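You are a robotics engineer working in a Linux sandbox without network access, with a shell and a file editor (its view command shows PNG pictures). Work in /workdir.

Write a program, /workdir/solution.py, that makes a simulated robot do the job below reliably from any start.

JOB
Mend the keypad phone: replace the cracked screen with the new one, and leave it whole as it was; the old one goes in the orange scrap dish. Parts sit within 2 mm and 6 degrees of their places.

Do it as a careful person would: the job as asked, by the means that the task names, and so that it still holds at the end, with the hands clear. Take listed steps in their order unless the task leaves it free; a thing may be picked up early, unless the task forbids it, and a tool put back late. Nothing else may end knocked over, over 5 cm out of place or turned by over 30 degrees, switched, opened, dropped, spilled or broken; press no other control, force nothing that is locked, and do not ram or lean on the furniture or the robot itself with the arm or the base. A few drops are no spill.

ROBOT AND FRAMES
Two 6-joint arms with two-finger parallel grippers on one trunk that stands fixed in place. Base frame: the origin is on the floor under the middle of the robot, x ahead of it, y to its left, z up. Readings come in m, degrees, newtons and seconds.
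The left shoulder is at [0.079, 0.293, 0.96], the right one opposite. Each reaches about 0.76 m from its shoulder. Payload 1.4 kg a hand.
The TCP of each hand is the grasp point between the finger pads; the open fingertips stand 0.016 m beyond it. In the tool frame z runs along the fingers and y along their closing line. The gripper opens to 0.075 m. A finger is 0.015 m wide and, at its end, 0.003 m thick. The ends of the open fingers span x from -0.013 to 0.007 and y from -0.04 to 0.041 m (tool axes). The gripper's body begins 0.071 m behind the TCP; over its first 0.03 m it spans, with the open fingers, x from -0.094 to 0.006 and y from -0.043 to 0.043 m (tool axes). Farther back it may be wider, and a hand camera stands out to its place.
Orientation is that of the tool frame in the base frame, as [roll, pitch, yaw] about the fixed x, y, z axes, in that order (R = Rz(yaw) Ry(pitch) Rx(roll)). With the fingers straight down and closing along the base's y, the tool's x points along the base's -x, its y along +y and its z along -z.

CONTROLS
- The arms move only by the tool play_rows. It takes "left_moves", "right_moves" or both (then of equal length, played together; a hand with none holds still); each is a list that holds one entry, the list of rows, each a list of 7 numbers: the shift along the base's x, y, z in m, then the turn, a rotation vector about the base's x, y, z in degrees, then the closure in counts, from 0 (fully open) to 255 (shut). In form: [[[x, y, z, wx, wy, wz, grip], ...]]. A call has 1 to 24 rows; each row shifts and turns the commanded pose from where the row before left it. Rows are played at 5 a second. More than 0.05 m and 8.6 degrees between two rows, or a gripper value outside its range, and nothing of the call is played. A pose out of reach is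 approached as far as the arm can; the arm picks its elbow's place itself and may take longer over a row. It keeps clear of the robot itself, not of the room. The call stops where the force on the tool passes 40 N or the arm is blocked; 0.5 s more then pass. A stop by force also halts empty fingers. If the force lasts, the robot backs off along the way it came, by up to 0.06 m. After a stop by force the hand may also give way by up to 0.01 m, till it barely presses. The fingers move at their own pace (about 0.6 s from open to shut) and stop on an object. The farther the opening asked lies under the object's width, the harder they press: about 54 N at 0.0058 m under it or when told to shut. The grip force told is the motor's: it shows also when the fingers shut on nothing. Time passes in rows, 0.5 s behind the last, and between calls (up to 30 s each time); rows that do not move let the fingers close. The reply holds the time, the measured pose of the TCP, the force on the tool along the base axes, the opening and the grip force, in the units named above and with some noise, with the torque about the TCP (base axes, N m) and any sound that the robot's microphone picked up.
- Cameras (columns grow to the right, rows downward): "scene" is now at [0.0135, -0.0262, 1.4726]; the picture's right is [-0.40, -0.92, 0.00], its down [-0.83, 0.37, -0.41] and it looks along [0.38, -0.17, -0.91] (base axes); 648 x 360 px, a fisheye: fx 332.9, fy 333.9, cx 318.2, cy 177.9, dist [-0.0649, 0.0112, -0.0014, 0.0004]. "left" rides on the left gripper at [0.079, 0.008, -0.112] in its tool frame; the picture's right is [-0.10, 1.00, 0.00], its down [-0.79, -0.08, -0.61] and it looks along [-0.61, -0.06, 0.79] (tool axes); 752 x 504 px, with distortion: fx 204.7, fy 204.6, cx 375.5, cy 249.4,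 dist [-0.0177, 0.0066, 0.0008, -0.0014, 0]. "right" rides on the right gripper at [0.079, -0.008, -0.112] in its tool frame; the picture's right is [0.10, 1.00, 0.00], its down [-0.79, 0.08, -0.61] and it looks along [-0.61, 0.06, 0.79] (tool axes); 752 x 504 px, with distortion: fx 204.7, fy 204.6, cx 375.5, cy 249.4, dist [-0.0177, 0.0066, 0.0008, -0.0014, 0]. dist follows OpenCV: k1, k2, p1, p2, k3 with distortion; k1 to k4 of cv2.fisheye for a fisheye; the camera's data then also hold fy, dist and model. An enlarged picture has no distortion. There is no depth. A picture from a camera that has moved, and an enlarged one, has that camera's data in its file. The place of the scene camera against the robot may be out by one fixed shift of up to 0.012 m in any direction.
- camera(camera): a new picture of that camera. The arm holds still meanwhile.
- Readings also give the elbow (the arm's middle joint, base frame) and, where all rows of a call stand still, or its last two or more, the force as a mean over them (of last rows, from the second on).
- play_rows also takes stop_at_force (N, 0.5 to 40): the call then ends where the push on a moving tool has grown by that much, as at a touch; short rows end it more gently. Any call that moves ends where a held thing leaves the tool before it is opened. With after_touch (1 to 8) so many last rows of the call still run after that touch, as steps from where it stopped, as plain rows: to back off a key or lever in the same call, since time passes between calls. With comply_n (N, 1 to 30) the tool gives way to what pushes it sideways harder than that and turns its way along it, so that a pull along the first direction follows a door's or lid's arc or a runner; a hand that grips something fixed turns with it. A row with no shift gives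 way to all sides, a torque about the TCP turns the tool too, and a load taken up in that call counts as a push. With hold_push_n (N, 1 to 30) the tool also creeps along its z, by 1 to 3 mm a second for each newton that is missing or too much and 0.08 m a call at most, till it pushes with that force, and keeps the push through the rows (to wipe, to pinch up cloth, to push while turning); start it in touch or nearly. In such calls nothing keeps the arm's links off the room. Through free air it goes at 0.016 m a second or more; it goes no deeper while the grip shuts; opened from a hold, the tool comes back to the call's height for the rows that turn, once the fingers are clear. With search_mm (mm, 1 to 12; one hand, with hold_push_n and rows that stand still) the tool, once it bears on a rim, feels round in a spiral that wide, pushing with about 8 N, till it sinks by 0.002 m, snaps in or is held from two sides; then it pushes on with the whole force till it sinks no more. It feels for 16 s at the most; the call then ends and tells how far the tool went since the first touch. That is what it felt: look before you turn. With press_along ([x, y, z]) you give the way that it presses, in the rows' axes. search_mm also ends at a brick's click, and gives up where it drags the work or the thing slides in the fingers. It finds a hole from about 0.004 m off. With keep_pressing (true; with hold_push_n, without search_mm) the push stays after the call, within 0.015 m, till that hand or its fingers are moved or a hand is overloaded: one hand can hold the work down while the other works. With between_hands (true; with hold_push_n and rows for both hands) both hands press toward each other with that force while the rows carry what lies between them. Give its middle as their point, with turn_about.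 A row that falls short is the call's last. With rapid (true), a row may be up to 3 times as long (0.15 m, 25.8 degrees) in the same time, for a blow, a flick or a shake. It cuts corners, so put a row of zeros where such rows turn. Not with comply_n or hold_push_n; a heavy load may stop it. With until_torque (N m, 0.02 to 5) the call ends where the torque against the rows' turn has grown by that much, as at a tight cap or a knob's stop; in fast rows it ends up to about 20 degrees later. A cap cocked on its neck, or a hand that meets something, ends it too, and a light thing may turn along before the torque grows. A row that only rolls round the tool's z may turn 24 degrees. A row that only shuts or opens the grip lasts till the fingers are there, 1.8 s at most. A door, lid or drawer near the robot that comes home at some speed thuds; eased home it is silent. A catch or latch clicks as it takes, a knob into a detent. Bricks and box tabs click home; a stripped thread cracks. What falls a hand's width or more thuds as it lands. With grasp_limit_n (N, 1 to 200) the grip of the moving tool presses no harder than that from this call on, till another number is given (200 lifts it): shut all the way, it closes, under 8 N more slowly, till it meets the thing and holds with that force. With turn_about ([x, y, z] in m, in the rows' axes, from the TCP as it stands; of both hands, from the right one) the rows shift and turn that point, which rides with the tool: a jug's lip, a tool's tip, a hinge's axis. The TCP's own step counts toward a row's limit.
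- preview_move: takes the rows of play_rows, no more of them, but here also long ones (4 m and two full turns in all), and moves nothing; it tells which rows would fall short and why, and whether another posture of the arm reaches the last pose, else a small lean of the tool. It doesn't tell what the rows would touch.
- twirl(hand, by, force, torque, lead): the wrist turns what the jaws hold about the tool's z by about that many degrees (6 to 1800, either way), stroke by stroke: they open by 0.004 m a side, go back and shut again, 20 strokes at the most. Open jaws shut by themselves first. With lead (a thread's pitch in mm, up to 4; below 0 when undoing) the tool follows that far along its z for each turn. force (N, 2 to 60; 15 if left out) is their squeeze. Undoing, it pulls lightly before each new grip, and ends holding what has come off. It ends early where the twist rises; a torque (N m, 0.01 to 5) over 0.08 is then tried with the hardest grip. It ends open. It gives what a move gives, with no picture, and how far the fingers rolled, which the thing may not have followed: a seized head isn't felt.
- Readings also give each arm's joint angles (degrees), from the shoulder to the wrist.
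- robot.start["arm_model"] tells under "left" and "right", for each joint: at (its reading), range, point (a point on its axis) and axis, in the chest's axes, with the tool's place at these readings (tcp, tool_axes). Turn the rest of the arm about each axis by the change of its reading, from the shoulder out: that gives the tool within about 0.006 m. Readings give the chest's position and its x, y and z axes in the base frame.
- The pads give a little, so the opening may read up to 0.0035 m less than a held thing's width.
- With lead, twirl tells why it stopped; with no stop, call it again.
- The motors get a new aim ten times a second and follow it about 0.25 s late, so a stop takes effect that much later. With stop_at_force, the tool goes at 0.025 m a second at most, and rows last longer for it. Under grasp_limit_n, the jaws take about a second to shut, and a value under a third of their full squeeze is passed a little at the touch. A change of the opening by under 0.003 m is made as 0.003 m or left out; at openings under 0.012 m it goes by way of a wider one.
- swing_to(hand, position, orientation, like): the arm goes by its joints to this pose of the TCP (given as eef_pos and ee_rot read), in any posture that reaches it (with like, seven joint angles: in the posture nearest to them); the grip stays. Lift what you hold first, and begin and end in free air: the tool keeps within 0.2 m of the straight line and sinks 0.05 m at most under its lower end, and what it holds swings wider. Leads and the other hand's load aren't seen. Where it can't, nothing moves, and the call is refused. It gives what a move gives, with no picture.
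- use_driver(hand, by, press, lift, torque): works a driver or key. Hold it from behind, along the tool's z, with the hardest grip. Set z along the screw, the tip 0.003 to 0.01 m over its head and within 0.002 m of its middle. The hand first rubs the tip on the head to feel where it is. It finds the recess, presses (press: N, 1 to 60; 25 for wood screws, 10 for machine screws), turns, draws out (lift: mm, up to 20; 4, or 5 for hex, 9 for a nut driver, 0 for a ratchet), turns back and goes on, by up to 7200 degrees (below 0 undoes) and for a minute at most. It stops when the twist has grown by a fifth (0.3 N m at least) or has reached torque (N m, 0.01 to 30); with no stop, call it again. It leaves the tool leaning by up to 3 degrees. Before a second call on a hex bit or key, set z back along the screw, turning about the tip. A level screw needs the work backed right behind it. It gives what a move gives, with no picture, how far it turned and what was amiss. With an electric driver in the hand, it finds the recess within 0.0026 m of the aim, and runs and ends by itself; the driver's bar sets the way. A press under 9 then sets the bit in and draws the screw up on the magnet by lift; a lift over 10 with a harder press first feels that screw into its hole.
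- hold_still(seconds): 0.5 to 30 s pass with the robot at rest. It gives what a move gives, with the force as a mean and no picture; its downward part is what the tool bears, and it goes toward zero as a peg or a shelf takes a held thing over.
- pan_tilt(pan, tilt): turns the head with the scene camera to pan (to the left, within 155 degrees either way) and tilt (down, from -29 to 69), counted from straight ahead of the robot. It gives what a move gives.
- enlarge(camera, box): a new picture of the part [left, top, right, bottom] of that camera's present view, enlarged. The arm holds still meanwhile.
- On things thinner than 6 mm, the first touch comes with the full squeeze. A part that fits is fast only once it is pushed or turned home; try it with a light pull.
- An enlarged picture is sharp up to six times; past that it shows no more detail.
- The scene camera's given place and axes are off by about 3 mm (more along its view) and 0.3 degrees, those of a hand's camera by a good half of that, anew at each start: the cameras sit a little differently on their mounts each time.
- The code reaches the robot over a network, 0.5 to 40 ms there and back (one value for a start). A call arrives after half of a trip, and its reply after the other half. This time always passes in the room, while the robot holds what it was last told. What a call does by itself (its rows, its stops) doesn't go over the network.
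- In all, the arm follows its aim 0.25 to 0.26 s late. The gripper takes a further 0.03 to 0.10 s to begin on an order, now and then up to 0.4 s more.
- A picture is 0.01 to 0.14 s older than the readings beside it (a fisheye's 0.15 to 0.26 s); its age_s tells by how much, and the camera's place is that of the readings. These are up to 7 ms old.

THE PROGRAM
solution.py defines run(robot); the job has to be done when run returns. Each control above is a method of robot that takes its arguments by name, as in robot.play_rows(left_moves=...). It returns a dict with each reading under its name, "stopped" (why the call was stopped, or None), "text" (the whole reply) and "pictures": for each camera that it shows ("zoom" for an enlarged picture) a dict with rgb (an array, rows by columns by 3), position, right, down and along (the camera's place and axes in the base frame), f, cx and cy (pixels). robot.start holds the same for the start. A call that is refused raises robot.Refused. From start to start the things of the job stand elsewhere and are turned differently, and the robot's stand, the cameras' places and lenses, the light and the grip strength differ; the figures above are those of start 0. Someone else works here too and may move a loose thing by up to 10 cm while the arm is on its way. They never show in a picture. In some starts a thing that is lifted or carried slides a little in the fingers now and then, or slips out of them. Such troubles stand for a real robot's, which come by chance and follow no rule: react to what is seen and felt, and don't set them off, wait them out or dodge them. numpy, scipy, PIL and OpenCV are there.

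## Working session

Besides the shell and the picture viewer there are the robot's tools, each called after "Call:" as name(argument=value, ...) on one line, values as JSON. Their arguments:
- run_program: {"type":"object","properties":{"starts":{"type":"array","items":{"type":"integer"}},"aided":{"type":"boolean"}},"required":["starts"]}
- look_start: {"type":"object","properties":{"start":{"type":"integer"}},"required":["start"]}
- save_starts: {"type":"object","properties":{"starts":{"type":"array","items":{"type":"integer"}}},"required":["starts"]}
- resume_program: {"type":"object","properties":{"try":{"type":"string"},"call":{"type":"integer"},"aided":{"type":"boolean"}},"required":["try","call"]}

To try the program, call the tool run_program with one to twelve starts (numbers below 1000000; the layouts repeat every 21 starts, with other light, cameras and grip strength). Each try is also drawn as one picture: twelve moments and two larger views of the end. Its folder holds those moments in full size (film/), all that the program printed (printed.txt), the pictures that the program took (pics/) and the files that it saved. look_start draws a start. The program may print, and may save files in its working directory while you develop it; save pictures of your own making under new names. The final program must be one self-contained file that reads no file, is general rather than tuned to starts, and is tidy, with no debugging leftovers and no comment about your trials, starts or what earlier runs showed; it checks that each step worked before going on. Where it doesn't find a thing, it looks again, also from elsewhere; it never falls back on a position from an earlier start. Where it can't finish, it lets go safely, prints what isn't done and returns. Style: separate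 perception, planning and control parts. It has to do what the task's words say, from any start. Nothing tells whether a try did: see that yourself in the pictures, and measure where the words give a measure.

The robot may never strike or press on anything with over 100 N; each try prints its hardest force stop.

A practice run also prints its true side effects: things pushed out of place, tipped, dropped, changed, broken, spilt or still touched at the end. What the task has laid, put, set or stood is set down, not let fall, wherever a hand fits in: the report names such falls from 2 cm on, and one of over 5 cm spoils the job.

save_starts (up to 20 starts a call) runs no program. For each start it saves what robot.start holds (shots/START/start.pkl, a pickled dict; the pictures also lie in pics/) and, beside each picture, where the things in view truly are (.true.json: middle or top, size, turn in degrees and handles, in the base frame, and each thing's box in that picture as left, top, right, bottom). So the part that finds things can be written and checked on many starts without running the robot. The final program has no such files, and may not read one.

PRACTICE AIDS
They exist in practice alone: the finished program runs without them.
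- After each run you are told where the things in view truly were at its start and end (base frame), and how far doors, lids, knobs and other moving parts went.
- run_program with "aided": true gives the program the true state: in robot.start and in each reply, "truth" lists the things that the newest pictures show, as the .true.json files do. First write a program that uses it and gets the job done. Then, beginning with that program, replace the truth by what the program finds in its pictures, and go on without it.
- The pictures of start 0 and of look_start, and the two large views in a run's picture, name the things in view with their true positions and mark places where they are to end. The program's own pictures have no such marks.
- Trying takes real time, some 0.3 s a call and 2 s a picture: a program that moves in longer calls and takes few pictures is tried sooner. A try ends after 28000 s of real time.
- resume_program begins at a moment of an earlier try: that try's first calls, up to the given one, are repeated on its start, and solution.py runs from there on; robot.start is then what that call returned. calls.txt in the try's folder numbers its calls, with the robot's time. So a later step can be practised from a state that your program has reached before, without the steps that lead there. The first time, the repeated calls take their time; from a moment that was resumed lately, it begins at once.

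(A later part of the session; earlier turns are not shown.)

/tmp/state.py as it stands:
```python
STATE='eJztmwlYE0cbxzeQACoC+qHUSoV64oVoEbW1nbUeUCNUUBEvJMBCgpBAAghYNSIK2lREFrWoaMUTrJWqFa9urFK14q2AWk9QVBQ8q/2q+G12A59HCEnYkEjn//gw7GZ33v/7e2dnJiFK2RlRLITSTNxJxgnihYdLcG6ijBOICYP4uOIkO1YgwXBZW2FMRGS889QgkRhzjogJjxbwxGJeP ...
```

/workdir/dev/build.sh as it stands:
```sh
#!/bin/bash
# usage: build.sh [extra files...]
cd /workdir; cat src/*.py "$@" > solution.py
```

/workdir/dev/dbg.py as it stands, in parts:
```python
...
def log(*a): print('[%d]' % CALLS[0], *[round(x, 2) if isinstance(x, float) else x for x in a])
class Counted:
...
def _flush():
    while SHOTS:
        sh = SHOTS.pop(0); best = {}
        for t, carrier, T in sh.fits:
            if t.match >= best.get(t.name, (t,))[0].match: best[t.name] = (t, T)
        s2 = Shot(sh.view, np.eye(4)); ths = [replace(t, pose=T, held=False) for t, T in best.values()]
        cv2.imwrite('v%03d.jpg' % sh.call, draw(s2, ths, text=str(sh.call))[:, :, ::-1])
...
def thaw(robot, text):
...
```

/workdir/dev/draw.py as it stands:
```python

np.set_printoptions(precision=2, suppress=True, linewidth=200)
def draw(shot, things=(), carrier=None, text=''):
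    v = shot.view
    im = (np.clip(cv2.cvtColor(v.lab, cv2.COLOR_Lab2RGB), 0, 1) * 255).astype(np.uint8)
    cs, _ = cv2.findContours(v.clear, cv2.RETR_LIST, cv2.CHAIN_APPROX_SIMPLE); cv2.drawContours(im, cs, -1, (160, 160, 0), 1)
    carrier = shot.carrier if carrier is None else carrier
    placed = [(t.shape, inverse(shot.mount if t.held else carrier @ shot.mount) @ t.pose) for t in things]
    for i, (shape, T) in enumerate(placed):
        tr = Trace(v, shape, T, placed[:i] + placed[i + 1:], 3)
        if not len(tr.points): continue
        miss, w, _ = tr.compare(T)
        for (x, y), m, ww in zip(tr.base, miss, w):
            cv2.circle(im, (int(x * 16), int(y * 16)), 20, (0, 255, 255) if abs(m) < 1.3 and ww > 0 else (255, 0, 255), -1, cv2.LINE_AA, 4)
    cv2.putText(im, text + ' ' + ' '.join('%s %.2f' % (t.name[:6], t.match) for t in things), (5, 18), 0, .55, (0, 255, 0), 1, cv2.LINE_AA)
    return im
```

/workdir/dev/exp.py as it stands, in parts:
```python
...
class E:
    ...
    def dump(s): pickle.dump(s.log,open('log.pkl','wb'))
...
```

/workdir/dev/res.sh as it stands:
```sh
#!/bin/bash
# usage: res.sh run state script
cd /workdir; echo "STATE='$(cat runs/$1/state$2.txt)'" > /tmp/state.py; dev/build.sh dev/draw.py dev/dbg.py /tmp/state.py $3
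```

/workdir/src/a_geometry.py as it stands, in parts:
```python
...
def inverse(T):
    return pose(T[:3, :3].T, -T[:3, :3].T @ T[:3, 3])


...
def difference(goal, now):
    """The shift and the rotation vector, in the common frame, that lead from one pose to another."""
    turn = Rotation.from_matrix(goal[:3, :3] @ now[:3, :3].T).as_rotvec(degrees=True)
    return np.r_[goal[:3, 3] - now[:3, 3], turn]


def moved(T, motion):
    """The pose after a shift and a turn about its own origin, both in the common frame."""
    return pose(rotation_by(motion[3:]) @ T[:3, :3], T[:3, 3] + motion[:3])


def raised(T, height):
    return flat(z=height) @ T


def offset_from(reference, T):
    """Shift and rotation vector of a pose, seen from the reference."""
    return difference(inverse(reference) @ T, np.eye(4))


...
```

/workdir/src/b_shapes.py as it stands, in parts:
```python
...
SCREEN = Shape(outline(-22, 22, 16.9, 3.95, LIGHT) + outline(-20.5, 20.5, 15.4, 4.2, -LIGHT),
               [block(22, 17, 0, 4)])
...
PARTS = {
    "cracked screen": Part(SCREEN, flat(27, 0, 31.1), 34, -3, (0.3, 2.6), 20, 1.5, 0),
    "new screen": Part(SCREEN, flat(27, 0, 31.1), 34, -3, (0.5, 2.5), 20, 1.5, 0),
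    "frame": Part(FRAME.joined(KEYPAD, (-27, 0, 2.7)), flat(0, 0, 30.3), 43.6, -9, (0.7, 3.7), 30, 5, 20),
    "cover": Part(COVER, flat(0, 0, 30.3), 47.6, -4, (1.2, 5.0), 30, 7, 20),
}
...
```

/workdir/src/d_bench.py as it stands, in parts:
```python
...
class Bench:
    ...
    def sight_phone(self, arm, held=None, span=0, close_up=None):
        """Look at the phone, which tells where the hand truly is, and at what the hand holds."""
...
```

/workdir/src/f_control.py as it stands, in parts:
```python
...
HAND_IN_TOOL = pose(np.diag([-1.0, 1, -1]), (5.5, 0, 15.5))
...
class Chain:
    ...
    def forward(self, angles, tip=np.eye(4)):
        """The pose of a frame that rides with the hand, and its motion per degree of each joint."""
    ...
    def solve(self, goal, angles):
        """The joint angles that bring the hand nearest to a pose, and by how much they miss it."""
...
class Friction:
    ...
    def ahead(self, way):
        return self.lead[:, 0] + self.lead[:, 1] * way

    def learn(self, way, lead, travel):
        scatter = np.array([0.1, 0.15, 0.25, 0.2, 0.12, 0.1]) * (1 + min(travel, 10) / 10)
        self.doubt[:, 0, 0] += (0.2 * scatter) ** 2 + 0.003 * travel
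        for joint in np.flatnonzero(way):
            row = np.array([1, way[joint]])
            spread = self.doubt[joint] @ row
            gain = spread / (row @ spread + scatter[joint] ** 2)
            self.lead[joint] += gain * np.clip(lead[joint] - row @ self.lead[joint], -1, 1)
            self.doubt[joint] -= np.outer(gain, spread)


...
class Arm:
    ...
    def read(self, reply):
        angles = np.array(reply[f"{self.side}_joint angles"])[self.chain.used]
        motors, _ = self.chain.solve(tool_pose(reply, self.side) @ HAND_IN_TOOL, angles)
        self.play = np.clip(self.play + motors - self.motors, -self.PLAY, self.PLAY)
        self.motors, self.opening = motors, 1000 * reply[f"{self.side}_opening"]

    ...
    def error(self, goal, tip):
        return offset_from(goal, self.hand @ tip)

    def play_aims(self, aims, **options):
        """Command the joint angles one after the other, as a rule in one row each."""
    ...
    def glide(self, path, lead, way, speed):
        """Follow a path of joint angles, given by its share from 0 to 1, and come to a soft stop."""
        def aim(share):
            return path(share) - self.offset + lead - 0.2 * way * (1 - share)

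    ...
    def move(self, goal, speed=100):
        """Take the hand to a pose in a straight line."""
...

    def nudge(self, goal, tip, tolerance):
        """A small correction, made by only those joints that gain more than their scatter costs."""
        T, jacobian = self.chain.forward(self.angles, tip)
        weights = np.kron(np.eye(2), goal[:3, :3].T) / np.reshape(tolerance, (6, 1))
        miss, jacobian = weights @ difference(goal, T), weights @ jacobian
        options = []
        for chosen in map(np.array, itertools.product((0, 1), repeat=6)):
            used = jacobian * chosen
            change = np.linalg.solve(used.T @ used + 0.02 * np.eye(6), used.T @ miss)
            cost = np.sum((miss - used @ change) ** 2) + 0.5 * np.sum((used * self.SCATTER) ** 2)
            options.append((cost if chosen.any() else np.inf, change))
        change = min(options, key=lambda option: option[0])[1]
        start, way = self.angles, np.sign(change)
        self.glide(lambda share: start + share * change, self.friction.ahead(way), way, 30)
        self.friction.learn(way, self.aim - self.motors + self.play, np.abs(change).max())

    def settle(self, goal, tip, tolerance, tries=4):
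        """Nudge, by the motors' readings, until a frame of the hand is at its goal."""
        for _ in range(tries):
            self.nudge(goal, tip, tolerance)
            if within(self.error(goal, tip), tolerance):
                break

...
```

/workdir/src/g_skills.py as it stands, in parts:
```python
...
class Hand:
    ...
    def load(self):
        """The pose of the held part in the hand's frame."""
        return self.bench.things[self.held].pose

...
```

```bash
cd /workdir; cat > dev/e4.py <<'E'
def run(robot):
    robot = Counted(robot); (L, R), bench = thaw(robot, STATE); arm = L.arm
    arm.move(raised(arm.hand, 60), 40); g = arm.grip
    P = lambda r: np.array(r['left_eef_pos']) * 1000
    C = P(robot.last).copy(); out = []
    def go(tag, rows, **k):
        nonlocal C
        r = robot.play_rows(left_moves=[[[x / 1000, y / 1000, z / 1000, 0, 0, 0, g] for x, y, z in rows]], **k); C = C + np.sum(rows, axis=0)
        out.append((tag, P(r) - C, P(r), r['time_s'], r.get('left_force'), r.get('left_mean force'), r['left_joint angles'])); return r
    Z = (0, 0, 0)
    for i in range(6): go('zero', [Z] * 3)
    for i in range(10): go('tiny', [(0, 0, 0.001)] * 3)
    for i in range(10): go('up', [(0, 0, 4)] * 2); go('down', [(0, 0, -4)] * 2)
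    for i in range(10): go('upz', [(0, 0, 4)] * 2 + [Z] * 4); go('downz', [(0, 0, -4)] * 2 + [Z] * 4)
    for i in range(8): go('ups', [(0, 0, 4)] * 2); go('downs', [(0, 0, -4)] * 2, stop_at_force=30)
    for i in range(8):
        go('uph', [(0, 0, 6)] * 2); go('pre', [(0, 0, -2)] * 2); z0 = P(robot.last)[2]; r = go('hold', [Z], hold_push_n=1, press_along=[0, 0, -1]); dz = P(r)[2] - z0
        C[2] += dz
        if i == 0: print(r['text'][:600])
        if dz < -9: go('back', [(0, 0, (-8 - dz) / 2)] * 2)
    pickle.dump(out, open('o.pkl', 'wb'))
E
dev/res.sh 019_start0 130 dev/e4.py
```

```text
(no output)
```

Call:
resume_program(try="019_start0", call=130)

```text
start 0: the program ran to its end; ended at 315 s after 98 calls; force stops 0; side effects: keypad screen is still touched; picture: runs/023_start0/film.png
truly, at the start (base frame, m): new screen middle [0.539, 0.177, 0.766], turned -92.0 degrees; keypad middle [0.488, 0.1, 0.786], turned -90.0 degrees; front cover middle [0.515, 0.1, 0.784], turned -90.0 degrees; cracked screen middle [0.542, 0.1, 0.783], turned -90.0 degrees; orange scrap dish top [0.515, -0.026, 0.754], turned -92.0 degrees; scrap dish middle [0.515, -0.026, 0.76], turned -92.0 degrees; screen rest middle [0.483, 0.213, 0.757], turned -92.0 degrees
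truly, at the end (base frame, m): new screen middle [0.526, 0.106, 0.893], turned -90.0 degrees; keypad middle [0.485, 0.244, 0.769], turned -92.0 degrees; screen frame middle [0.511, 0.243, 0.766], turned -92.0 degrees; front cover middle [0.422, -0.031, 0.754], turned -180.0 degrees; cracked screen middle [0.518, -0.027, 0.756], turned -107.0 degrees; orange scrap dish top [0.515, -0.026, 0.754], turned -92.0 degrees; kitchen scale tare button middle [0.634, 0.165, 0.769], slid to -0.0 (shut 0.0, open 0.002); screen rest middle [0.483, 0.213, 0.757], turned -92.0 degrees; scrap dish middle [0.515, -0.026, 0.76], turned -92.0 degrees; kitchen scale middle [0.72, 0.22, 0.759], turned -90.0 degrees; scrap parts tub middle [0.91, 0.125, 0.77], turned -90.0 degrees; glue tube middle [0.853, -0.098, 0.763], turned -123.0 degrees; precision screwdriver middle [0.741, -0.217, 0.758], turned -57.0 degrees; silicone work mat middle [0.778, -0.202, 0.751], turned -90.0 degrees; good parts tub middle [0.91, 0.25, 0.77], turned -90.0 degrees
truly, parts that move: kitchen scale tare button slides from 0 (shut) to 2 (open) mm: -0 at the start, -0 to -0 on the way, -0 at the end
time_s: 294.6
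left_eef_pos: [0.5402, 0.1026, 0.869]
left_ee_rot: [177.1, 14.4, -179.3]
left_force: [-3.3, 2.0, -0.9]
left_torque: [0.01, -0.03, -0.04]
left_opening: 0.0331
left_gripper_force: 16.2
left_joint angles: [23.1, 65.2, 0.0, 28.9, 73.9, 98.4, 23.3]
left_elbow: [0.2989, 0.198, 1.071]
right_eef_pos: [0.2592, -0.3015, 1.0316]
right_ee_rot: [-179.9, 1.4, 180.0]
right_force: [0.3, 0.4, -0.5]
right_torque: [-0.04, -0.09, -0.03]
right_opening: 0.0751
right_gripper_force: 0.2
right_joint angles: [-0.3, -6.5, 0.0, 98.6, 86.4, 90.1, -0.3]
right_elbow: [0.0502, -0.3001, 1.2221]
left joints allow
```

```bash
cd /workdir; python3 - <<'E'
import pickle,numpy as np
np.set_printoptions(precision=1,suppress=True,linewidth=200)
o=pickle.load(open('runs/023_start0/o.pkl','rb'))
for t in dict.fromkeys(x[0] for x in o):
    E=np.array([x[1] for x in o if x[0]==t]); print(t,'\n',E.T)
print([round(b[2][2]-a[2][2],1) for a,b in zip(o,o[1:]) if b[0]=='hold'],[round(b[3]-a[3],1) for a,b in zip(o,o[1:]) if b[0]=='hold'])
print([x[4] for x in o[:16]])
E
```

```text
zero 
 [[0.  0.  0.  0.  0.  0. ]
 [0.  0.  0.  0.  0.  0. ]
 [0.  0.  0.1 0.1 0.2 0.2]]
tiny 
 [[ 0.   0.   0.   0.   0.   0.   0.   0.  -0.1 -0.1]
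 [ 0.   0.   0.   0.   0.   0.   0.  -0.1  0.1  0.1]
 [ 0.2  0.3  0.3  0.4  0.4  0.5  0.5  0.5  0.7  0.7]]
up 
 [[-0.3  0.4 -0.9 -0.1  2.2 -0.7 -1.4  0.2  1.6  0.8]
 [ 0.   1.   0.   0.3 -0.2 -0.4 -0.9  0.5 -0.6 -0.3]
 [ 2.5  1.9  1.9  2.4  3.9  2.   1.4  1.4  3.8  5.1]]
down 
 [[ 0.3 -0.5 -0.2  0.   0.4  0.9  0.  -0.4 -0.9 -0.9]
 [-0.1  1.2  0.2  0.   0.3 -0.7 -0.6  0.2  1.   0.2]
 [ 3.3  2.2  4.5  5.1  5.   4.9  2.2  0.8  1.3  0.7]]
upz 
 [[ 0.5 -1.   0.9  1.5  1.5 -0.9 -0.8  0.5 -0.9 -1.9]
 [ 0.9  0.5 -0.5 -0.9 -0.9  0.4 -0.4  0.3 -1.  -0.1]
 [ 3.6  1.   4.4  5.1  6.3  1.7  3.2  3.   2.9  0.3]]
downz 
 [[ 1.6 -1.3  0.7 -1.2  0.4  1.4  0.4  0.9  0.7  0. ]
 [-0.3  0.7 -0.4  0.5 -0.5 -1.2  0.8  0.1 -0.8 -0.5]
 [ 6.2  2.5  5.2  3.5  5.4  6.1  3.7  4.7  5.7  3.9]]
ups 
 [[ 1.4  1.8  1.2  0.4  0.9  0.   0.   1.1]
 [-0.7 -0.5 -1.4 -1.3  1.1  0.8 -1.5 -0.5]
 [ 6.5  6.   1.1  3.4  4.6  5.1  3.8  3.3]]
downs 
 [[-2.4  0.6 -2.3  0.1  0.1  0.2  0.4  1.2]
 [ 0.9 -0.8  0.6  0.1 -0.2 -1.1 -1.4 -0.5]
 [ 2.8  5.5  2.4  4.9  6.8  4.3  5.1  4.9]]
uph 
 [[ -1.1  -3.7  -0.5  -1.5  -6.5   1.5  -4.6  -7.9]
 [  1.    0.1   1.4   0.7   3.4   0.9   2.6   3.8]
 [ -0.4   0.7   7.1   6.2  -4.9  -0.6 -14.   -9.6]]
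pre 
 [[  1.3   1.5  -0.1  -0.3  -4.7  -8.   -0.8  -8.4]
 [  0.3  -1.4   0.3  -0.2   2.3   3.8   0.6   3.1]
 [  3.2   5.3   9.    3.8  -1.5 -19.3  -6.9 -10. ]]
hold 
 [[ -0.1  -1.   -0.2  -0.7  -2.1  -7.4  -8.7  -8.3]
 [ -0.1   0.3  -0.1   0.3   0.3   3.4   5.    2.8]
 [  0.3  -0.1   9.    2.4   1.  -10.4 -31.4  -8.4]]
back 
 [[-12.1]
 [  4.9]
 [-11.7]]
[np.float64(-2.9), np.float64(-5.4), np.float64(0.0), np.float64(-1.4), np.float64(2.5), np.float64(8.9), np.float64(-24.5), np.float64(1.6)] [0.7, 0.7, 0.7, 1.2, 1.4, 0.7, 0.9, 0.7]
[[2.1, -0.8, 0.1], [2.0, -0.1, -0.4], [1.8, -0.8, 0.2], [1.7, 0.1, -0.4], [2.0, -1.5, -0.7], [2.0, -0.8, -0.1], [0.6, -0.9, -0.5], [1.5, 0.1, -0.9], [2.6, -0.4, -0.8], [1.4, -0.7, -0.8], [1.8, -0.7, -0.4], [2.2, -0.8, 0.8], [1.0, -0.9, -0.7], [2.4, -0.1, -0.2], [1.5, -0.3, -0.9], [1.5, -1.2, -0.4]]
```

```bash
cd /workdir; cat > dev/e4.py <<'E'
def run(robot):
    robot = Counted(robot); (L, R), bench = thaw(robot, STATE); arm = L.arm; tip = L.load
    top = raised(arm.hand @ tip, 10); out = []
    for step in (0.3, 0.5, 0.8, 0.3, 0.5, 0.8):
        arm.move(raised(top, 8) @ inverse(tip), 30); arm.move(top @ inverse(tip), 30); E = []
        for c in range(20):
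            e = arm.error(top, tip); E.append(e)
            d = -np.r_[e[:2], 0]; n = np.linalg.norm(d)
            d = d * min(1, step / n) if n > 0.3 else np.array([0, 0, -step])
            T, J = arm.chain.forward(arm.aim, tip)
            arm.play_aims([arm.aim + np.linalg.solve(J, np.r_[d, 0, 0, 0])])
        E = np.array(E); log(step, arm.friction.lead[:, 0]); print(np.array2string(E[:, :3].T, precision=1))
E
dev/res.sh 019_start0 130 dev/e4.py
```

```text
(no output)
```

Call:
resume_program(try="019_start0", call=130)

```text
start 0: the program ran to its end; ended at 307 s after 132 calls; force stops 0; side effects: keypad screen is still touched; picture: runs/024_start0/film.png
truly, at the start (base frame, m): new screen middle [0.539, 0.177, 0.766], turned -92.0 degrees; keypad middle [0.488, 0.1, 0.786], turned -90.0 degrees; front cover middle [0.515, 0.1, 0.784], turned -90.0 degrees; cracked screen middle [0.542, 0.1, 0.783], turned -90.0 degrees; orange scrap dish top [0.515, -0.026, 0.754], turned -92.0 degrees; scrap dish middle [0.515, -0.026, 0.76], turned -92.0 degrees; screen rest middle [0.483, 0.213, 0.757], turned -92.0 degrees
truly, at the end (base frame, m): new screen middle [0.543, 0.099, 0.796], turned -90.0 degrees; keypad middle [0.485, 0.244, 0.769], turned -92.0 degrees; screen frame middle [0.511, 0.243, 0.766], turned -92.0 degrees; front cover middle [0.422, -0.031, 0.754], turned -180.0 degrees; cracked screen middle [0.518, -0.027, 0.756], turned -107.0 degrees; orange scrap dish top [0.515, -0.026, 0.754], turned -92.0 degrees; kitchen scale tare button middle [0.634, 0.165, 0.769], slid to -0.0 (shut 0.0, open 0.002); screen rest middle [0.483, 0.213, 0.757], turned -92.0 degrees; scrap dish middle [0.515, -0.026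, 0.76], turned -92.0 degrees; kitchen scale middle [0.72, 0.22, 0.759], turned -90.0 degrees; glue tube middle [0.853, -0.098, 0.763], turned -123.0 degrees; scrap parts tub middle [0.91, 0.125, 0.77], turned -90.0 degrees; precision screwdriver middle [0.741, -0.217, 0.758], turned -57.0 degrees; silicone work mat middle [0.778, -0.202, 0.751], turned -90.0 degrees; good parts tub middle [0.91, 0.25, 0.77], turned -90.0 degrees; tweezers middle [0.735, -0.281, 0.757], turned 22.0 degrees
truly, parts that move: kitchen scale tare button slides from 0 (shut) to 2 (open) mm: -0 at the start, -0 to -0 on the way, -0 at the end
[152] 0.3 [ 0.08 -0.09  0.26 -0.42 -0.02  0.13]
[[ 2.1  2.1  1.7  1.1  1.2 -1.  -0.9  0.6  0.6  0.6 -0.6 -0.9 -0.5 -0.6 -0.6  2.   2.2  0.6  0.5  0.2]
 [-0.9 -0.9 -0.8 -0.5 -0.6  0.4  0.3 -0.3 -0.3 -0.3  0.2  0.4  0.2  0.2  0.2 -0.9 -1.  -0.3 -0.2 -0.2]
 [ 3.7  3.7  3.3  2.3  2.4 -0.2 -0.2  1.8  1.8  1.8  0.6  0.1  0.2  0.2  0.2  2.7  3.   1.4  1.5  1. ]]
[174] 0.5 [ 0.08 -0.08  0.15 -0.33 -0.02  0.13]
[[ 0.4  0.4 -0.4  0.3 -0.1 -0.5  0.3 -0.6  0.  -0.4 -0.4  0.2  0.1  0.1 -0.6  0.7  0.7  0.7 -0.7 -1. ]
 [-0.2 -0.2  0.2 -0.1  0.2  0.4 -0.  -0.1 -0.3 -0.  -0.  -0.3 -0.3 -0.2  0.  -0.5 -0.5 -0.5  0.1  0.2]
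 [ 1.3  1.2  0.3 -0.3 -0.5 -1.3 -0.  -1.7 -2.1 -3.3 -3.3 -2.7 -2.9 -2.8 -4.6 -3.6 -3.3 -3.3 -4.7 -5.2]]
[196] 0.8 [ 0.08 -0.18  0.48 -0.57 -0.13  0.04]
[[ 2.6  1.8  0.6  0.4 -1.8 -0.8 -0.1  0.1 -0.3 -0.4 -0.3 -0.5  0.8 -0.6 -0.   0.8  0.5 -1.2  0.9 -0.6]
 [-0.7 -0.3  0.2  0.2  0.9  0.  -0.6 -0.6 -0.5 -0.5 -0.5 -0.4 -0.3  0.3  0.3 -0.1  0.   0.8 -0.1  0.5]
 [ 5.8  5.1  4.2  4.   2.6  3.8  3.6  4.1  4.2  4.2  4.4  4.3  5.1  3.8  4.1  5.2  5.1  2.   4.3  2.9]]
[218] 0.3 [ 0.12 -0.33  0.38 -0.58 -0.01  0.04]
[[-0.1 -0.1  1.7  1.8  1.4  1.6  0.7  1.   1.6 -0.  -0.3 -1.7 -0.8  0.8  1.   1.1  1.1  1.1  0.  -0.3]
 [ 1.2  1.2  0.5  0.5  0.6  0.6  0.9  2.3  2.   2.3  2.3  2.9  2.6  2.2  1.7  1.6  1.5  1.5  1.6  1.3]
 [ 2.8  2.9  3.6  3.6  3.7  3.6  3.   1.7  2.7 -0.6 -0.7 -2.2 -0.5  2.3  2.2  2.3  2.3  2.3  0.6  0.8]]
[240] 0.5 [ 0.12  0.04  0.16 -0.38  0.1   0.05]
[[ 0.7 -0.1 -0.7 -0.8  0.4  0.4  0.5 -1.  -0.3  1.   0.8 -0.5  0.7 -0.5 -0.4  0.5 -0.1  0.1 -0.5  1.3]
 [ 0.1  0.2  0.3  0.4 -0.2 -0.2 -0.2  0.5  0.2 -0.4 -0.3  0.3  0.1  0.5  0.4 -0.   0.  -0.1  0.2 -0.5]
 [ 3.8  3.2  1.9  2.1  2.3  2.3  2.3  0.3  0.8  1.3  1.5 -0.3  0.8 -0.9 -0.5  0.8 -0.5  0.7 -1.2  0.2]]
[262] 0.8 [ 0.18 -0.09  0.35 -0.56  0.11 -0.03]
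[[ 0.5  0.6  0.7  0.7  0.6  0.6  0.3 -0.3 -0.1 -0.5 -0.1  0.   0.5 -1.1 -0.8 -1.9 -1.6  1.1  1.2  0.7]
 [ 1.2  1.1  1.1  1.1  1.1  1.1  0.5 -0.  -0.3 -0.2  0.  -0.2 -0.8  0.1 -0.5 -0.  -0.1 -1.3 -1.3 -1.1]
 [ 1.8  2.2  2.1  2.2  1.2  1.3  1.7  1.2  1.2  0.2  0.9  1.1  0.5 -1.6 -2.8 -4.3 -4.  -1.2 -1.2 -1.5]]
```

```bash
cd /workdir; cat > dev/e4.py <<'E'
def run(robot):
    robot = Counted(robot); (L, R), bench = thaw(robot, STATE); arm = L.arm; tip = L.load
    arm.move(raised(arm.hand, 18), 30); a0 = arm.aim.copy(); T0 = arm.chain.forward(a0)[0]
    def swing(aim):
        T = arm.chain.forward(aim, inverse(HAND_IN_TOOL))[0]
        r = robot.swing_to(hand='left', position=list(map(float, T[:3, 3] / 1000)), orientation=list(map(float, Rotation.from_matrix(T[:3, :3]).as_euler('xyz', degrees=True))))
        arm.read(r); arm.aim = aim; return r
    up = arm.chain.solve(raised(T0, 8), a0)[0]
    for i in range(6):
        for tag, a in (('up', up), ('dn', a0)):
            r = swing(a); log(tag, r['time_s'], arm.motors - a, difference(arm.chain.forward(arm.motors)[0], arm.chain.forward(a)[0]), r['left_opening'], r['left_gripper_force'])
    print(r['text'][-400:])
    for i in range(14):
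        a = arm.chain.solve(raised(T0, -0.5 * (i + 1)), a0)[0]
        r = swing(a); log('creep', r['time_s'], arm.motors - a, difference(arm.chain.forward(arm.motors)[0], arm.chain.forward(a)[0]))
E
dev/res.sh 019_start0 130 dev/e4.py
```

```text
(no output)
```

Call:
resume_program(try="019_start0", call=130)

```text
start 0: the program ran to its end; ended at 214 s after 27 calls; force stops 0; side effects: keypad screen is still touched; picture: runs/025_start0/film.png
truly, at the start (base frame, m): new screen middle [0.539, 0.177, 0.766], turned -92.0 degrees; keypad middle [0.488, 0.1, 0.786], turned -90.0 degrees; front cover middle [0.515, 0.1, 0.784], turned -90.0 degrees; cracked screen middle [0.542, 0.1, 0.783], turned -90.0 degrees; orange scrap dish top [0.515, -0.026, 0.754], turned -92.0 degrees; scrap dish middle [0.515, -0.026, 0.76], turned -92.0 degrees; screen rest middle [0.483, 0.213, 0.757], turned -92.0 degrees
truly, at the end (base frame, m): new screen middle [0.545, 0.099, 0.806], turned -90.0 degrees; keypad middle [0.485, 0.244, 0.769], turned -92.0 degrees; screen frame middle [0.511, 0.243, 0.766], turned -92.0 degrees; front cover middle [0.422, -0.031, 0.754], turned -180.0 degrees; cracked screen middle [0.518, -0.027, 0.756], turned -107.0 degrees; orange scrap dish top [0.515, -0.026, 0.754], turned -92.0 degrees; kitchen scale tare button middle [0.634, 0.165, 0.769], slid to -0.0 (shut 0.0, open 0.002); screen rest middle [0.483, 0.213, 0.757], turned -92.0 degrees; scrap dish middle [0.515, -0.026, 0.76], turned -92.0 degrees; kitchen scale middle [0.72, 0.22, 0.759], turned -90.0 degrees; glue tube middle [0.853, -0.098, 0.763], turned -123.0 degrees; scrap parts tub middle [0.91, 0.125, 0.77], turned -90.0 degrees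; precision screwdriver middle [0.741, -0.217, 0.758], turned -57.0 degrees; silicone work mat middle [0.778, -0.202, 0.751], turned -90.0 degrees; good parts tub middle [0.91, 0.25, 0.77], turned -90.0 degrees; tweezers middle [0.735, -0.281, 0.757], turned 22.0 degrees
truly, parts that move: kitchen scale tare button slides from 0 (shut) to 2 (open) mm: -0 at the start, -0 to -0 on the way, -0 at the end
45  0.   -0.01  0.02 -0.12] [-0.9   0.89 -3.96  0.22  0.41 -0.08] 0.03 16.2
[137] dn 199.3 [-0.1   0.14 -0.31  0.25 -0.06 -0.22] [ 0.18  0.84  0.13  0.03  0.11 -0.13] 0.03 17.1
[138] up 200.1 [-0.01  0.16  0.87 -0.59  0.   -0.19] [-1.5   0.89 -5.26  0.22  0.41 -0.18] 0.03 16.1
[139] dn 200.8 [-0.08  0.12 -0.23  0.19 -0.06 -0.2 ] [ 0.08  0.74 -0.07  0.03  0.11 -0.13] 0.03 16.0
[140] up 201.6 [-0.06  0.34  0.31 -0.21  0.01 -0.14] [-1.    1.19 -4.36  0.22  0.41 -0.08] 0.03 16.2
[141] dn 202.3 [-0.09  0.01 -0.05  0.04 -0.   -0.12] [ 0.31  0.84  0.13  0.03  0.01 -0.03] 0.03 16.4
[142] up 203.0 [-0.13  0.24  0.48 -0.29 -0.01 -0.22] [-0.9   1.89 -4.26  0.22  0.41 -0.08] 0.03 15.9
[143] dn 203.8 [-0.04 -0.13  0.12 -0.09  0.03 -0.18] [ 0.34  0.54  0.63  0.03 -0.09 -0.13] 0.03 15.9
592, -0.3016, 1.0315]
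right_ee_rot: [-179.9, 1.4, 180.0]
right_force: [0.9, 0.7, -0.2]
right_torque: [-0.01, -0.08, -0.01]
right_opening: 0.0751
right_gripper_force: 0.0
right_joint angles: [-0.3, -6.5, 0.0, 98.6, 86.4, 90.1, -0.3]
right_elbow: [0.0502, -0.3001, 1.2221]
chest position: [-0.0, -0.0, 0.9599]
chest axes: [[1.0, 0.0, 0.0], [0.0, 1.0, 0.0], [0.0, 0.0, 1.0]]
head pan, tilt: [10.0, 58.0]
[144] creep 204.5 [-0.05 -0.16  0.02  0.05  0.02 -0.19] [ 0.34  0.64  1.33  0.03 -0.09 -0.13]
[145] creep 205.2 [-0.05 -0.17 -0.09  0.15  0.02 -0.19] [ 0.34  0.64  1.83  0.03 -0.09 -0.13]
[146] creep 205.9 [-0.06 -0.22  0.64 -0.2  -0.   -0.17] [-1.14  1.26 -0.96  0.13  0.21 -0.1 ]
[147] creep 206.6 [-0.1  -0.23  0.38 -0.08 -0.06 -0.22] [-0.52  1.14  0.23  0.03  0.11 -0.13]
[148] creep 207.3 [-0.06 -0.27  0.38 -0.12 -0.02 -0.19] [-0.29  0.84  0.63  0.03  0.01 -0.13]
[149] creep 208.1 [-0.06 -0.28  0.28 -0.01 -0.02 -0.19] [-0.29  0.84  1.13  0.03  0.01 -0.13]
[150] creep 208.8 [-0.06 -0.18 -0.    0.17 -0.02 -0.19] [-0.09  0.74  1.53  0.03  0.01 -0.13]
[151] creep 209.5 [-0.06 -0.23 -0.04  0.26 -0.02 -0.19] [-0.19  0.74  2.13  0.03  0.01 -0.13]
[152] creep 210.2 [-0.06 -0.23 -0.12  0.35 -0.02 -0.19] [-0.19  0.74  2.53  0.03  0.01 -0.13]
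[153] creep 210.9 [-0.07 -0.19 -0.29  0.34 -0.07 -0.21] [ 0.44  0.41  2.93 -0.06 -0.09 -0.15]
[154] creep 211.7 [-0.07 -0.2  -0.38  0.44 -0.07 -0.21] [ 0.44  0.41  3.43 -0.06 -0.09 -0.15]
[155] creep 212.4 [-0.09 -0.28 -0.22  0.28 -0.01 -0.14] [ 0.77  0.61  3.43 -0.06 -0.19 -0.05]
[156] creep 213.1 [-0.1  -0.31 -0.27  0.36 -0.02 -0.15] [ 0.77  0.71  3.93 -0.06 -0.19 -0.05]
[157] creep 213.8 [-0.08 -0.27 -0.23  0.27 -0.01 -0.13] [ 0.77  0.51  3.33 -0.06 -0.19 -0.05]
```

```bash
cd /workdir; head -6 runs/025_start0/printed.txt; cat > dev/e4.py <<'E'
def run(robot):
    robot = Counted(robot); (L, R), bench = thaw(robot, STATE); arm = L.arm; tip = L.load
    arm.move(raised(arm.hand, 12), 30); a0 = arm.aim.copy(); T0 = arm.chain.forward(a0)[0]
    def swing(aim):
        T = arm.chain.forward(aim, inverse(HAND_IN_TOOL))[0]
        r = robot.swing_to(hand='left', position=list(map(float, T[:3, 3] / 1000)), orientation=list(map(float, Rotation.from_matrix(T[:3, :3]).as_euler('xyz', degrees=True))))
        arm.read(r); arm.aim = aim; return r
    def rows(aim, n): arm.play_aims([arm.aim + (aim - arm.aim) * s for s in (1 - (1 - np.linspace(0, 1, n + 1)[1:]) ** 3)])
    for tag, f, amp in (('swing', swing, 8), ('swing', swing, 16), ('rows1', lambda a: rows(a, 1), 8), ('rows8', lambda a: rows(a, 8), 8)):
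        up = arm.chain.solve(raised(T0, amp), a0)[0]; E = []
        for i in range(14):
            swing(up); f(a0); E.append(np.r_[difference(arm.chain.forward(arm.motors)[0], T0)[:3], (arm.motors - a0)[:4]])
        E = np.array(E); log(tag, amp, a0[2], 'mean', E.mean(0), 'sd', E.std(0)); print(np.array2string(E[:, :3].T, precision=1))
E
dev/res.sh 019_start0 130 dev/e4.py
```

```text
[132] up 195.7 [-0.07  0.86 -0.17  0.06 -0.04 -0.22] [-1.39  1.32 -6.75  0.32  0.71 -0.15] 0.03 15.6
[133] dn 196.4 [-0.03  0.12  0.09  0.01  0.   -0.13] [-0.65  0.66 -1.46  0.13  0.21 -0.1 ] 0.03 16.5
[134] up 197.1 [-0.04  0.18  0.48 -0.35 -0.04 -0.14] [-0.87  0.76 -3.76  0.13  0.31 -0.1 ] 0.03 16.7
[135] dn 197.9 [-0.02  0.11 -0.17  0.18  0.04 -0.14] [-0.22  0.56 -0.26  0.13  0.11 -0.1 ] 0.03 15.9
[136] up 198.6 [-0.04  0.45  0.   -0.01  0.02 -0.12] [-0.9   0.89 -3.96  0.22  0.41 -0.08] 0.03 16.2
[137] dn 199.3 [-0.1   0.14 -0.31  0.25 -0.06 -0.22] [ 0.18  0.84  0.13  0.03  0.11 -0.13] 0.03 17.1
```

Call:
resume_program(try="019_start0", call=130)

```text
start 0: the program ran to its end; ended at 306 s after 113 calls; force stops 0; side effects: keypad screen is still touched; picture: runs/026_start0/film.png
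truly, at the start (base frame, m): new screen middle [0.539, 0.177, 0.766], turned -92.0 degrees; keypad middle [0.488, 0.1, 0.786], turned -90.0 degrees; front cover middle [0.515, 0.1, 0.784], turned -90.0 degrees; cracked screen middle [0.542, 0.1, 0.783], turned -90.0 degrees; orange scrap dish top [0.515, -0.026, 0.754], turned -92.0 degrees; scrap dish middle [0.515, -0.026, 0.76], turned -92.0 degrees; screen rest middle [0.483, 0.213, 0.757], turned -92.0 degrees
truly, at the end (base frame, m): new screen middle [0.543, 0.099, 0.802], turned -90.0 degrees; keypad middle [0.485, 0.244, 0.769], turned -92.0 degrees; screen frame middle [0.511, 0.243, 0.766], turned -92.0 degrees; front cover middle [0.422, -0.031, 0.754], turned -180.0 degrees; cracked screen middle [0.518, -0.027, 0.756], turned -107.0 degrees; orange scrap dish top [0.515, -0.026, 0.754], turned -92.0 degrees; kitchen scale tare button middle [0.634, 0.165, 0.769], slid to -0.0 (shut 0.0, open 0.002); screen rest middle [0.483, 0.213, 0.757], turned -92.0 degrees; scrap dish middle [0.515, -0.026, 0.76], turned -92.0 degrees; kitchen scale middle [0.72, 0.22, 0.759], turned -90.0 degrees; glue tube middle [0.853, -0.098, 0.763], turned -123.0 degrees; scrap parts tub middle [0.91, 0.125, 0.77], turned -90.0 degrees; precision screwdriver middle [0.741, -0.217, 0.758], turned -57.0 degrees; silicone work mat middle [0.778, -0.202, 0.751], turned -90.0 degrees; good parts tub middle [0.91, 0.25, 0.77], turned -90.0 degrees; tweezers middle [0.735, -0.281, 0.757], turned 22.0 degrees
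truly, parts that move: kitchen scale tare button slides from 0 (shut) to 2 (open) mm: -0 at the start, -0 to -0 on the way, -0 at the end
[159] swing 8 41.0 mean [ 0.17  0.74  0.08 -0.07  0.02 -0.06  0.06] sd [0.47 0.32 0.96 0.04 0.11 0.23 0.15]
[[-0.5 -0.3  0.6 -0.5 -0.2  0.9  0.8  0.4  0.9  0.1  0.3  0.3  0.2 -0.3]
 [ 0.2  0.9  0.5  1.2  0.4  0.7  0.5  0.7  1.3  0.7  0.5  0.6  1.1  1.1]
 [-1.5 -1.2 -0.4 -1.6 -0.5  1.2  0.8  0.7  1.3  0.5  0.3  1.   0.9  0.2]]
[187] swing 16 41.0 mean [ 0.49  0.7   1.6  -0.07 -0.25  0.13 -0.03] sd [0.63 0.67 2.03 0.07 0.29 0.64 0.48]
[[ 0.7 -0.1 -0.2  0.1  1.8  0.9  0.6  1.7  0.   0.2 -0.   0.9  0.2  0. ]
 [-0.2  0.9  1.7  0.6  1.5  0.7 -0.3  0.4  0.3  1.   0.7  0.2  0.3  2.1]
 [ 3.3 -0.9 -0.5  1.   3.9  3.3  4.2  4.5  0.3 -1.   1.2  3.3  0.7 -0.9]]
[215] rows1 8 41.0 mean [-0.19  0.47 -0.34 -0.04 -0.01  0.09 -0.  ] sd [0.7  0.73 1.17 0.07 0.14 0.41 0.26]
[[-1.1  0.4 -0.8 -1.1  0.4 -0.   0.5  0.1  0.3 -0.5 -0.2 -0.8  1.3 -1.1]
 [ 2.   0.2  0.4  1.4  0.3 -0.2  0.2 -1.1 -0.2  0.6  1.2  0.9  0.6  0.5]
 [-2.1  0.3 -1.8 -2.2  1.3  0.3  1.2  0.2  0.6 -1.5 -1.  -0.4  1.  -0.2]]
[243] rows8 8 41.0 mean [-0.08  0.35  1.16 -0.02  0.01 -0.29  0.35] sd [0.7  0.35 1.66 0.04 0.13 0.56 0.39]
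[[-0.2  0.5  0.4  0.1 -1.   1.4 -0.7  0.5  0.4  0.  -0.9  0.2 -1.  -0.9]
 [ 0.5  0.2  1.2  0.3 -0.2 -0.2  0.7  0.2  0.2  0.4  0.3  0.3  0.6  0.5]
 [ 1.   1.7  0.5  1.7 -0.1  4.2  1.2  3.8  2.9  2.1 -1.7  1.2 -0.6 -1. ]]
```

```bash
cd /workdir; python3 - <<'E'
s=open('src/f_control.py').read()
a=s.index('    def nudge'); b=s.index('    def settle')
s=s[:a]+'''    def correction(self, goal, tip, tolerance):
        """A small change of only those joints that gain more than their scatter costs."""
        T, jacobian = self.chain.forward(self.angles, tip)
        weights = np.kron(np.eye(2), goal[:3, :3].T) / np.reshape(tolerance, (6, 1))
        miss, jacobian = weights @ difference(goal, T), weights @ jacobian
        options = []
        for chosen in map(np.array, itertools.product((0, 1), repeat=6)):
            used = jacobian * chosen
            change = np.linalg.solve(used.T @ used + 0.02 * np.eye(6), used.T @ miss)
            cost = np.sum((miss - used @ change) ** 2) + 0.5 * np.sum((used * self.SCATTER) ** 2)
            options.append((cost if chosen.any() else np.inf, change))
        return min(options, key=lambda option: option[0])[1]

    def nudge(self, goal, tip, tolerance):
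        change = self.correction(goal, tip, tolerance)
        start, way = self.angles, np.sign(change)
        self.glide(lambda share: start + share * change, self.friction.ahead(way), way, 30)
        self.friction.learn(way, self.aim - self.motors + self.play, np.abs(change).max())

    def creep(self, goal, tip, tolerance):
        """Go so slowly that the arm's own tremor lets a part find its way into its place."""
        change = self.correction(goal, tip, tolerance)
        start = self.angles - self.offset + self.friction.ahead(np.clip(change / 0.2, -1, 1))
        self.play_aims([start + share * change for share in np.linspace(0, 1, 24)])

'''+s[b:]
s=s.replace('np.array([0.1, 0.15, 0.25, 0.2, 0.12, 0.1])','np.array([0.08, 0.16, 0.4, 0.3, 0.1, 0.1])').replace('(0.2 * scatter) ** 2 + 0.003 * travel','(0.1 * scatter) ** 2 + 0.002 * travel')
open('src/f_control.py','w').write(s)
E
cat > dev/e3.py <<'E'
def trial(L, name):
    arm, bench, part = L.arm, L.bench, PARTS[name]; seat = bench.vise @ part.seat; cu = seat if part.shape is SCREEN else None
    over = raised(seat, part.entry + 3); tol = (0.6, 0.4, 2, 0.8, 0.8, 0.4)
    arm.move(raised(arm.hand, part.entry + 6), 20); bench.sight_phone(arm, name, close_up=cu)
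    arm.settle(over, L.load, tol)
    e0 = arm.error(seat, L.load)
    arm.creep(raised(seat, -0.7), L.load, (0.3, 0.3, 0.6, 0.8, 0.8, 0.4))
    bench.sight_phone(arm, name, close_up=cu); e = arm.error(seat, L.load); log(e0, '->', e, offset_from(np.eye(4), L.load)[[0, 2, 4]], arm.sounds[2:])
def run(robot):
    robot = Counted(robot); (L, R), bench = thaw(robot, STATE)
    try:
        for i in range(14): trial(L, L.held)
    finally:
        _flush(); log('cpu', time.process_time(), L.arm.friction.lead.T, L.arm.offset, L.arm.motors)
E
dev/res.sh 019_start0 130 dev/e3.py
```

```text
(no output)
```

Call:
resume_program(try="019_start0", call=130)

```text
start 0: the program ran to its end; ended at 368 s after 98 calls; force stops 0; side effects: keypad screen is still touched; picture: runs/027_start0/film.png
truly, at the start (base frame, m): new screen middle [0.539, 0.177, 0.766], turned -92.0 degrees; keypad middle [0.488, 0.1, 0.786], turned -90.0 degrees; front cover middle [0.515, 0.1, 0.784], turned -90.0 degrees; cracked screen middle [0.542, 0.1, 0.783], turned -90.0 degrees; orange scrap dish top [0.515, -0.026, 0.754], turned -92.0 degrees; scrap dish middle [0.515, -0.026, 0.76], turned -92.0 degrees; screen rest middle [0.483, 0.213, 0.757], turned -92.0 degrees
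truly, at the end (base frame, m): new screen middle [0.546, 0.099, 0.785], turned -90.0 degrees; keypad middle [0.485, 0.244, 0.769], turned -92.0 degrees; screen frame middle [0.511, 0.243, 0.766], turned -92.0 degrees; front cover middle [0.422, -0.031, 0.754], turned -180.0 degrees; cracked screen middle [0.518, -0.027, 0.756], turned -107.0 degrees; orange scrap dish top [0.515, -0.026, 0.754], turned -92.0 degrees; kitchen scale tare button middle [0.634, 0.165, 0.769], slid to -0.0 (shut 0.0, open 0.002); scrap dish middle [0.515, -0.026, 0.76], turned -92.0 degrees; screen rest middle [0.483, 0.213, 0.757], turned -92.0 degrees; kitchen scale middle [0.72, 0.22, 0.759], turned -90.0 degrees; glue tube middle [0.853, -0.098, 0.763], turned -123.0 degrees; scrap parts tub middle [0.91, 0.125, 0.77], turned -90.0 degrees; precision screwdriver middle [0.741, -0.217, 0.758], turned -57.0 degrees; silicone work mat middle [0.778, -0.202, 0.751], turned -90.0 degrees; good parts tub middle [0.91, 0.25, 0.77], turned -90.0 degrees; tweezers middle [0.735, -0.281, 0.757], turned 22.0 degrees
truly, parts that move: kitchen scale tare button slides from 0 (shut) to 2 (open) mm: -0 at the start, -0 to -0 on the way, -0 at the end
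[138] [-0.99 -0.37  4.72 -0.68 -0.06  0.15] -> [ 0.98 -0.05  1.39 -0.6  -0.38 -0.06] [ 2.4  -1.99 16.35] []
[146] [-0.92  0.22  3.64 -0.66 -0.12 -0.11] -> [-0.58 -0.57  1.03 -0.77 -0.44 -0.04] [ 2.37 -1.97 16.38] []
[154] [-2.13  0.62  3.13 -0.28  0.14 -0.09] -> [-1.35  0.48  1.43 -0.22  0.19 -0.03] [ 2.47 -2.05 16.68] []
[160] [ 0.36 -0.09  4.42 -0.18  0.02  0.03] -> [ 0.01  0.14  0.54 -0.01  0.1   0.03] [ 2.34 -1.96 16.43] []
[167] [ 0.02  0.34  4.23  0.07  0.5  -0.06] -> [ 1.22 -0.33  1.78 -0.05  0.14 -0.08] [ 2.36 -1.95 16.34] []
[175] [-0.33  0.41  3.47  0.07  0.49 -0.05] -> [ 0.44  0.25  1.31  0.05  0.29 -0.04] [ 2.47 -1.97 16.36] []
[182] [ 0.34  0.14  3.38 -0.01  0.19  0.03] -> [ 0.06 -0.01  0.53 -0.06 -0.06  0.04] [ 2.37 -1.91 16.02] []
[189] [-0.07  0.11  2.98  0.1   0.53  0.04] -> [0.07 0.04 0.56 0.01 0.28 0.09] [ 2.41 -1.94 16.08] []
[194] [ 0.27  0.03  4.86 -0.05  0.13  0.05] -> [-0.02  0.06  0.54 -0.    0.36  0.09] [ 2.42 -1.97 16.01] []
[199] [0.14 0.03 4.35 0.17 0.76 0.02] -> [ 0.58 -0.34  2.63  0.2   0.73  0.01] [ 2.47 -1.98 16.14] []
[206] [ 0.27  0.24  3.7  -0.15  0.22 -0.04] -> [ 2.86 -0.48  1.82 -0.58  0.05 -0.17] [ 2.38 -1.94 15.95] []
[212] [ 0.23  0.06  5.97 -0.46  0.22 -0.02] -> [ 1.3  -2.3   1.58 -0.57  0.02 -0.2 ] [ 2.42 -1.95 15.9 ] []
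[220] [ 0.39 -0.02  4.18  0.12  0.51 -0.21] -> [ 1.56 -0.71  1.74 -0.12  0.02 -0.08] [ 2.44 -1.79 15.72] []
[228] [ 0.92 -0.33  8.08 -0.58 -0.18 -0.  ] -> [ 2.92 -1.36  1.73 -1.1   0.84 -0.02] [ 1.53 -1.74 16.89] []
[228] cpu 3.76 [[ 0.26  0.25  0.03 -0.37  0.36  0.62]
 [ 0.26  0.36  0.06  0.1   0.29  0.2 ]] [  0.02  -9.15  16.19 -10.34  -2.26  -0.45] [23.04 69.29 36.55 62.66 98.5  23.29]
```

```bash
cd /workdir; cat > dev/e4.py <<'E'
def run(robot):
    robot = Counted(robot); (L, R), bench = thaw(robot, STATE); arm = L.arm
    arm.move(moved(arm.hand, np.array([-90, 30, 40, 0, 0, 0])), 60); g = arm.grip
    P = lambda r: np.r_[np.array(r['left_eef_pos']) * 1000, r['left_ee_rot']]
    def go(row, n, calls):
        p0 = P(robot.last)
        for c in range(calls): r = robot.play_rows(left_moves=[[[*[x / 1000 for x in row[:3]], *row[3:], g]] * n])
        log(row, n * calls, 'want', np.array(row) * n * calls, 'got', P(r) - p0)
    go((0, 0, 3, 0, 0, 0), 2, 1)
    go((0, 0, 0.04, 0, 0, 0), 24, 8)
    go((0, 0.04, 0.14, 0, 0, 0.04), 24, 6)
    go((0, -0.04, -0.14, 0, 0, -0.004), 24, 6)
    go((0, 0.0, 0.16, 0, 0, 0.0), 24, 4)
    go((0, 0.0, 0, 0, 0, -0.02), 24, 4)
E
dev/res.sh 019_start0 130 dev/e4.py
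```

```text
(no output)
```

Call:
resume_program(try="019_start0", call=130)

```text
start 0: the program ran to its end; ended at 348 s after 30 calls; force stops 0; side effects: keypad screen is still touched; picture: runs/028_start0/film.png
truly, at the start (base frame, m): new screen middle [0.539, 0.177, 0.766], turned -92.0 degrees; keypad middle [0.488, 0.1, 0.786], turned -90.0 degrees; front cover middle [0.515, 0.1, 0.784], turned -90.0 degrees; cracked screen middle [0.542, 0.1, 0.783], turned -90.0 degrees; orange scrap dish top [0.515, -0.026, 0.754], turned -92.0 degrees; scrap dish middle [0.515, -0.026, 0.76], turned -92.0 degrees; screen rest middle [0.483, 0.213, 0.757], turned -92.0 degrees
truly, at the end (base frame, m): new screen middle [0.47, 0.119, 0.864], turned -86.0 degrees; keypad middle [0.485, 0.244, 0.769], turned -92.0 degrees; screen frame middle [0.511, 0.243, 0.766], turned -92.0 degrees; front cover middle [0.422, -0.031, 0.754], turned -180.0 degrees; cracked screen middle [0.518, -0.027, 0.756], turned -107.0 degrees; orange scrap dish top [0.515, -0.026, 0.754], turned -92.0 degrees; screen rest middle [0.483, 0.213, 0.757], turned -92.0 degrees; scrap dish middle [0.515, -0.026, 0.76], turned -92.0 degrees; kitchen scale tare button middle [0.634, 0.165, 0.769], slid to -0.0 (shut 0.0, open 0.002); kitchen scale middle [0.72, 0.22, 0.759], turned -90.0 degrees
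truly, parts that move: kitchen scale tare button slides from 0 (shut) to 2 (open) mm: -0 at the start, -0 to -0 on the way, -0 at the end
[132] (0, 0, 3, 0, 0, 0) 2 want [0 0 6 0 0 0] got [-1.2  0.8  4.4 -0.1 -0.1  0. ]
[140] (0, 0, 0.04, 0, 0, 0) 192 want [0.   0.   7.68 0.   0.   0.  ] got [ 1.2 -0.3  5.9 -0.1  0.6  0.3]
[146] (0, 0.04, 0.14, 0, 0, 0.04) 144 want [ 0.    5.76 20.16  0.    0.    5.76] got [-0.1 -0.6 12.7 -0.2  0.   5.7]
[152] (0, -0.04, -0.14, 0, 0, -0.004) 144 want [  0.    -5.76 -20.16   0.     0.    -0.58] got [  0.4  -1.7 -12.2   0.5   0.6   0. ]
[156] (0, 0.0, 0.16, 0, 0, 0.0) 96 want [ 0.    0.   15.36  0.    0.    0.  ] got [ 0.2  1.3 15.6 -0.3 -0.6  0.1]
[160] (0, 0.0, 0, 0, 0, -0.02) 96 want [ 0.    0.    0.    0.    0.   -1.92] got [-1.1 -0.9 -0.7 -0.1 -0.2 -2.1]
```

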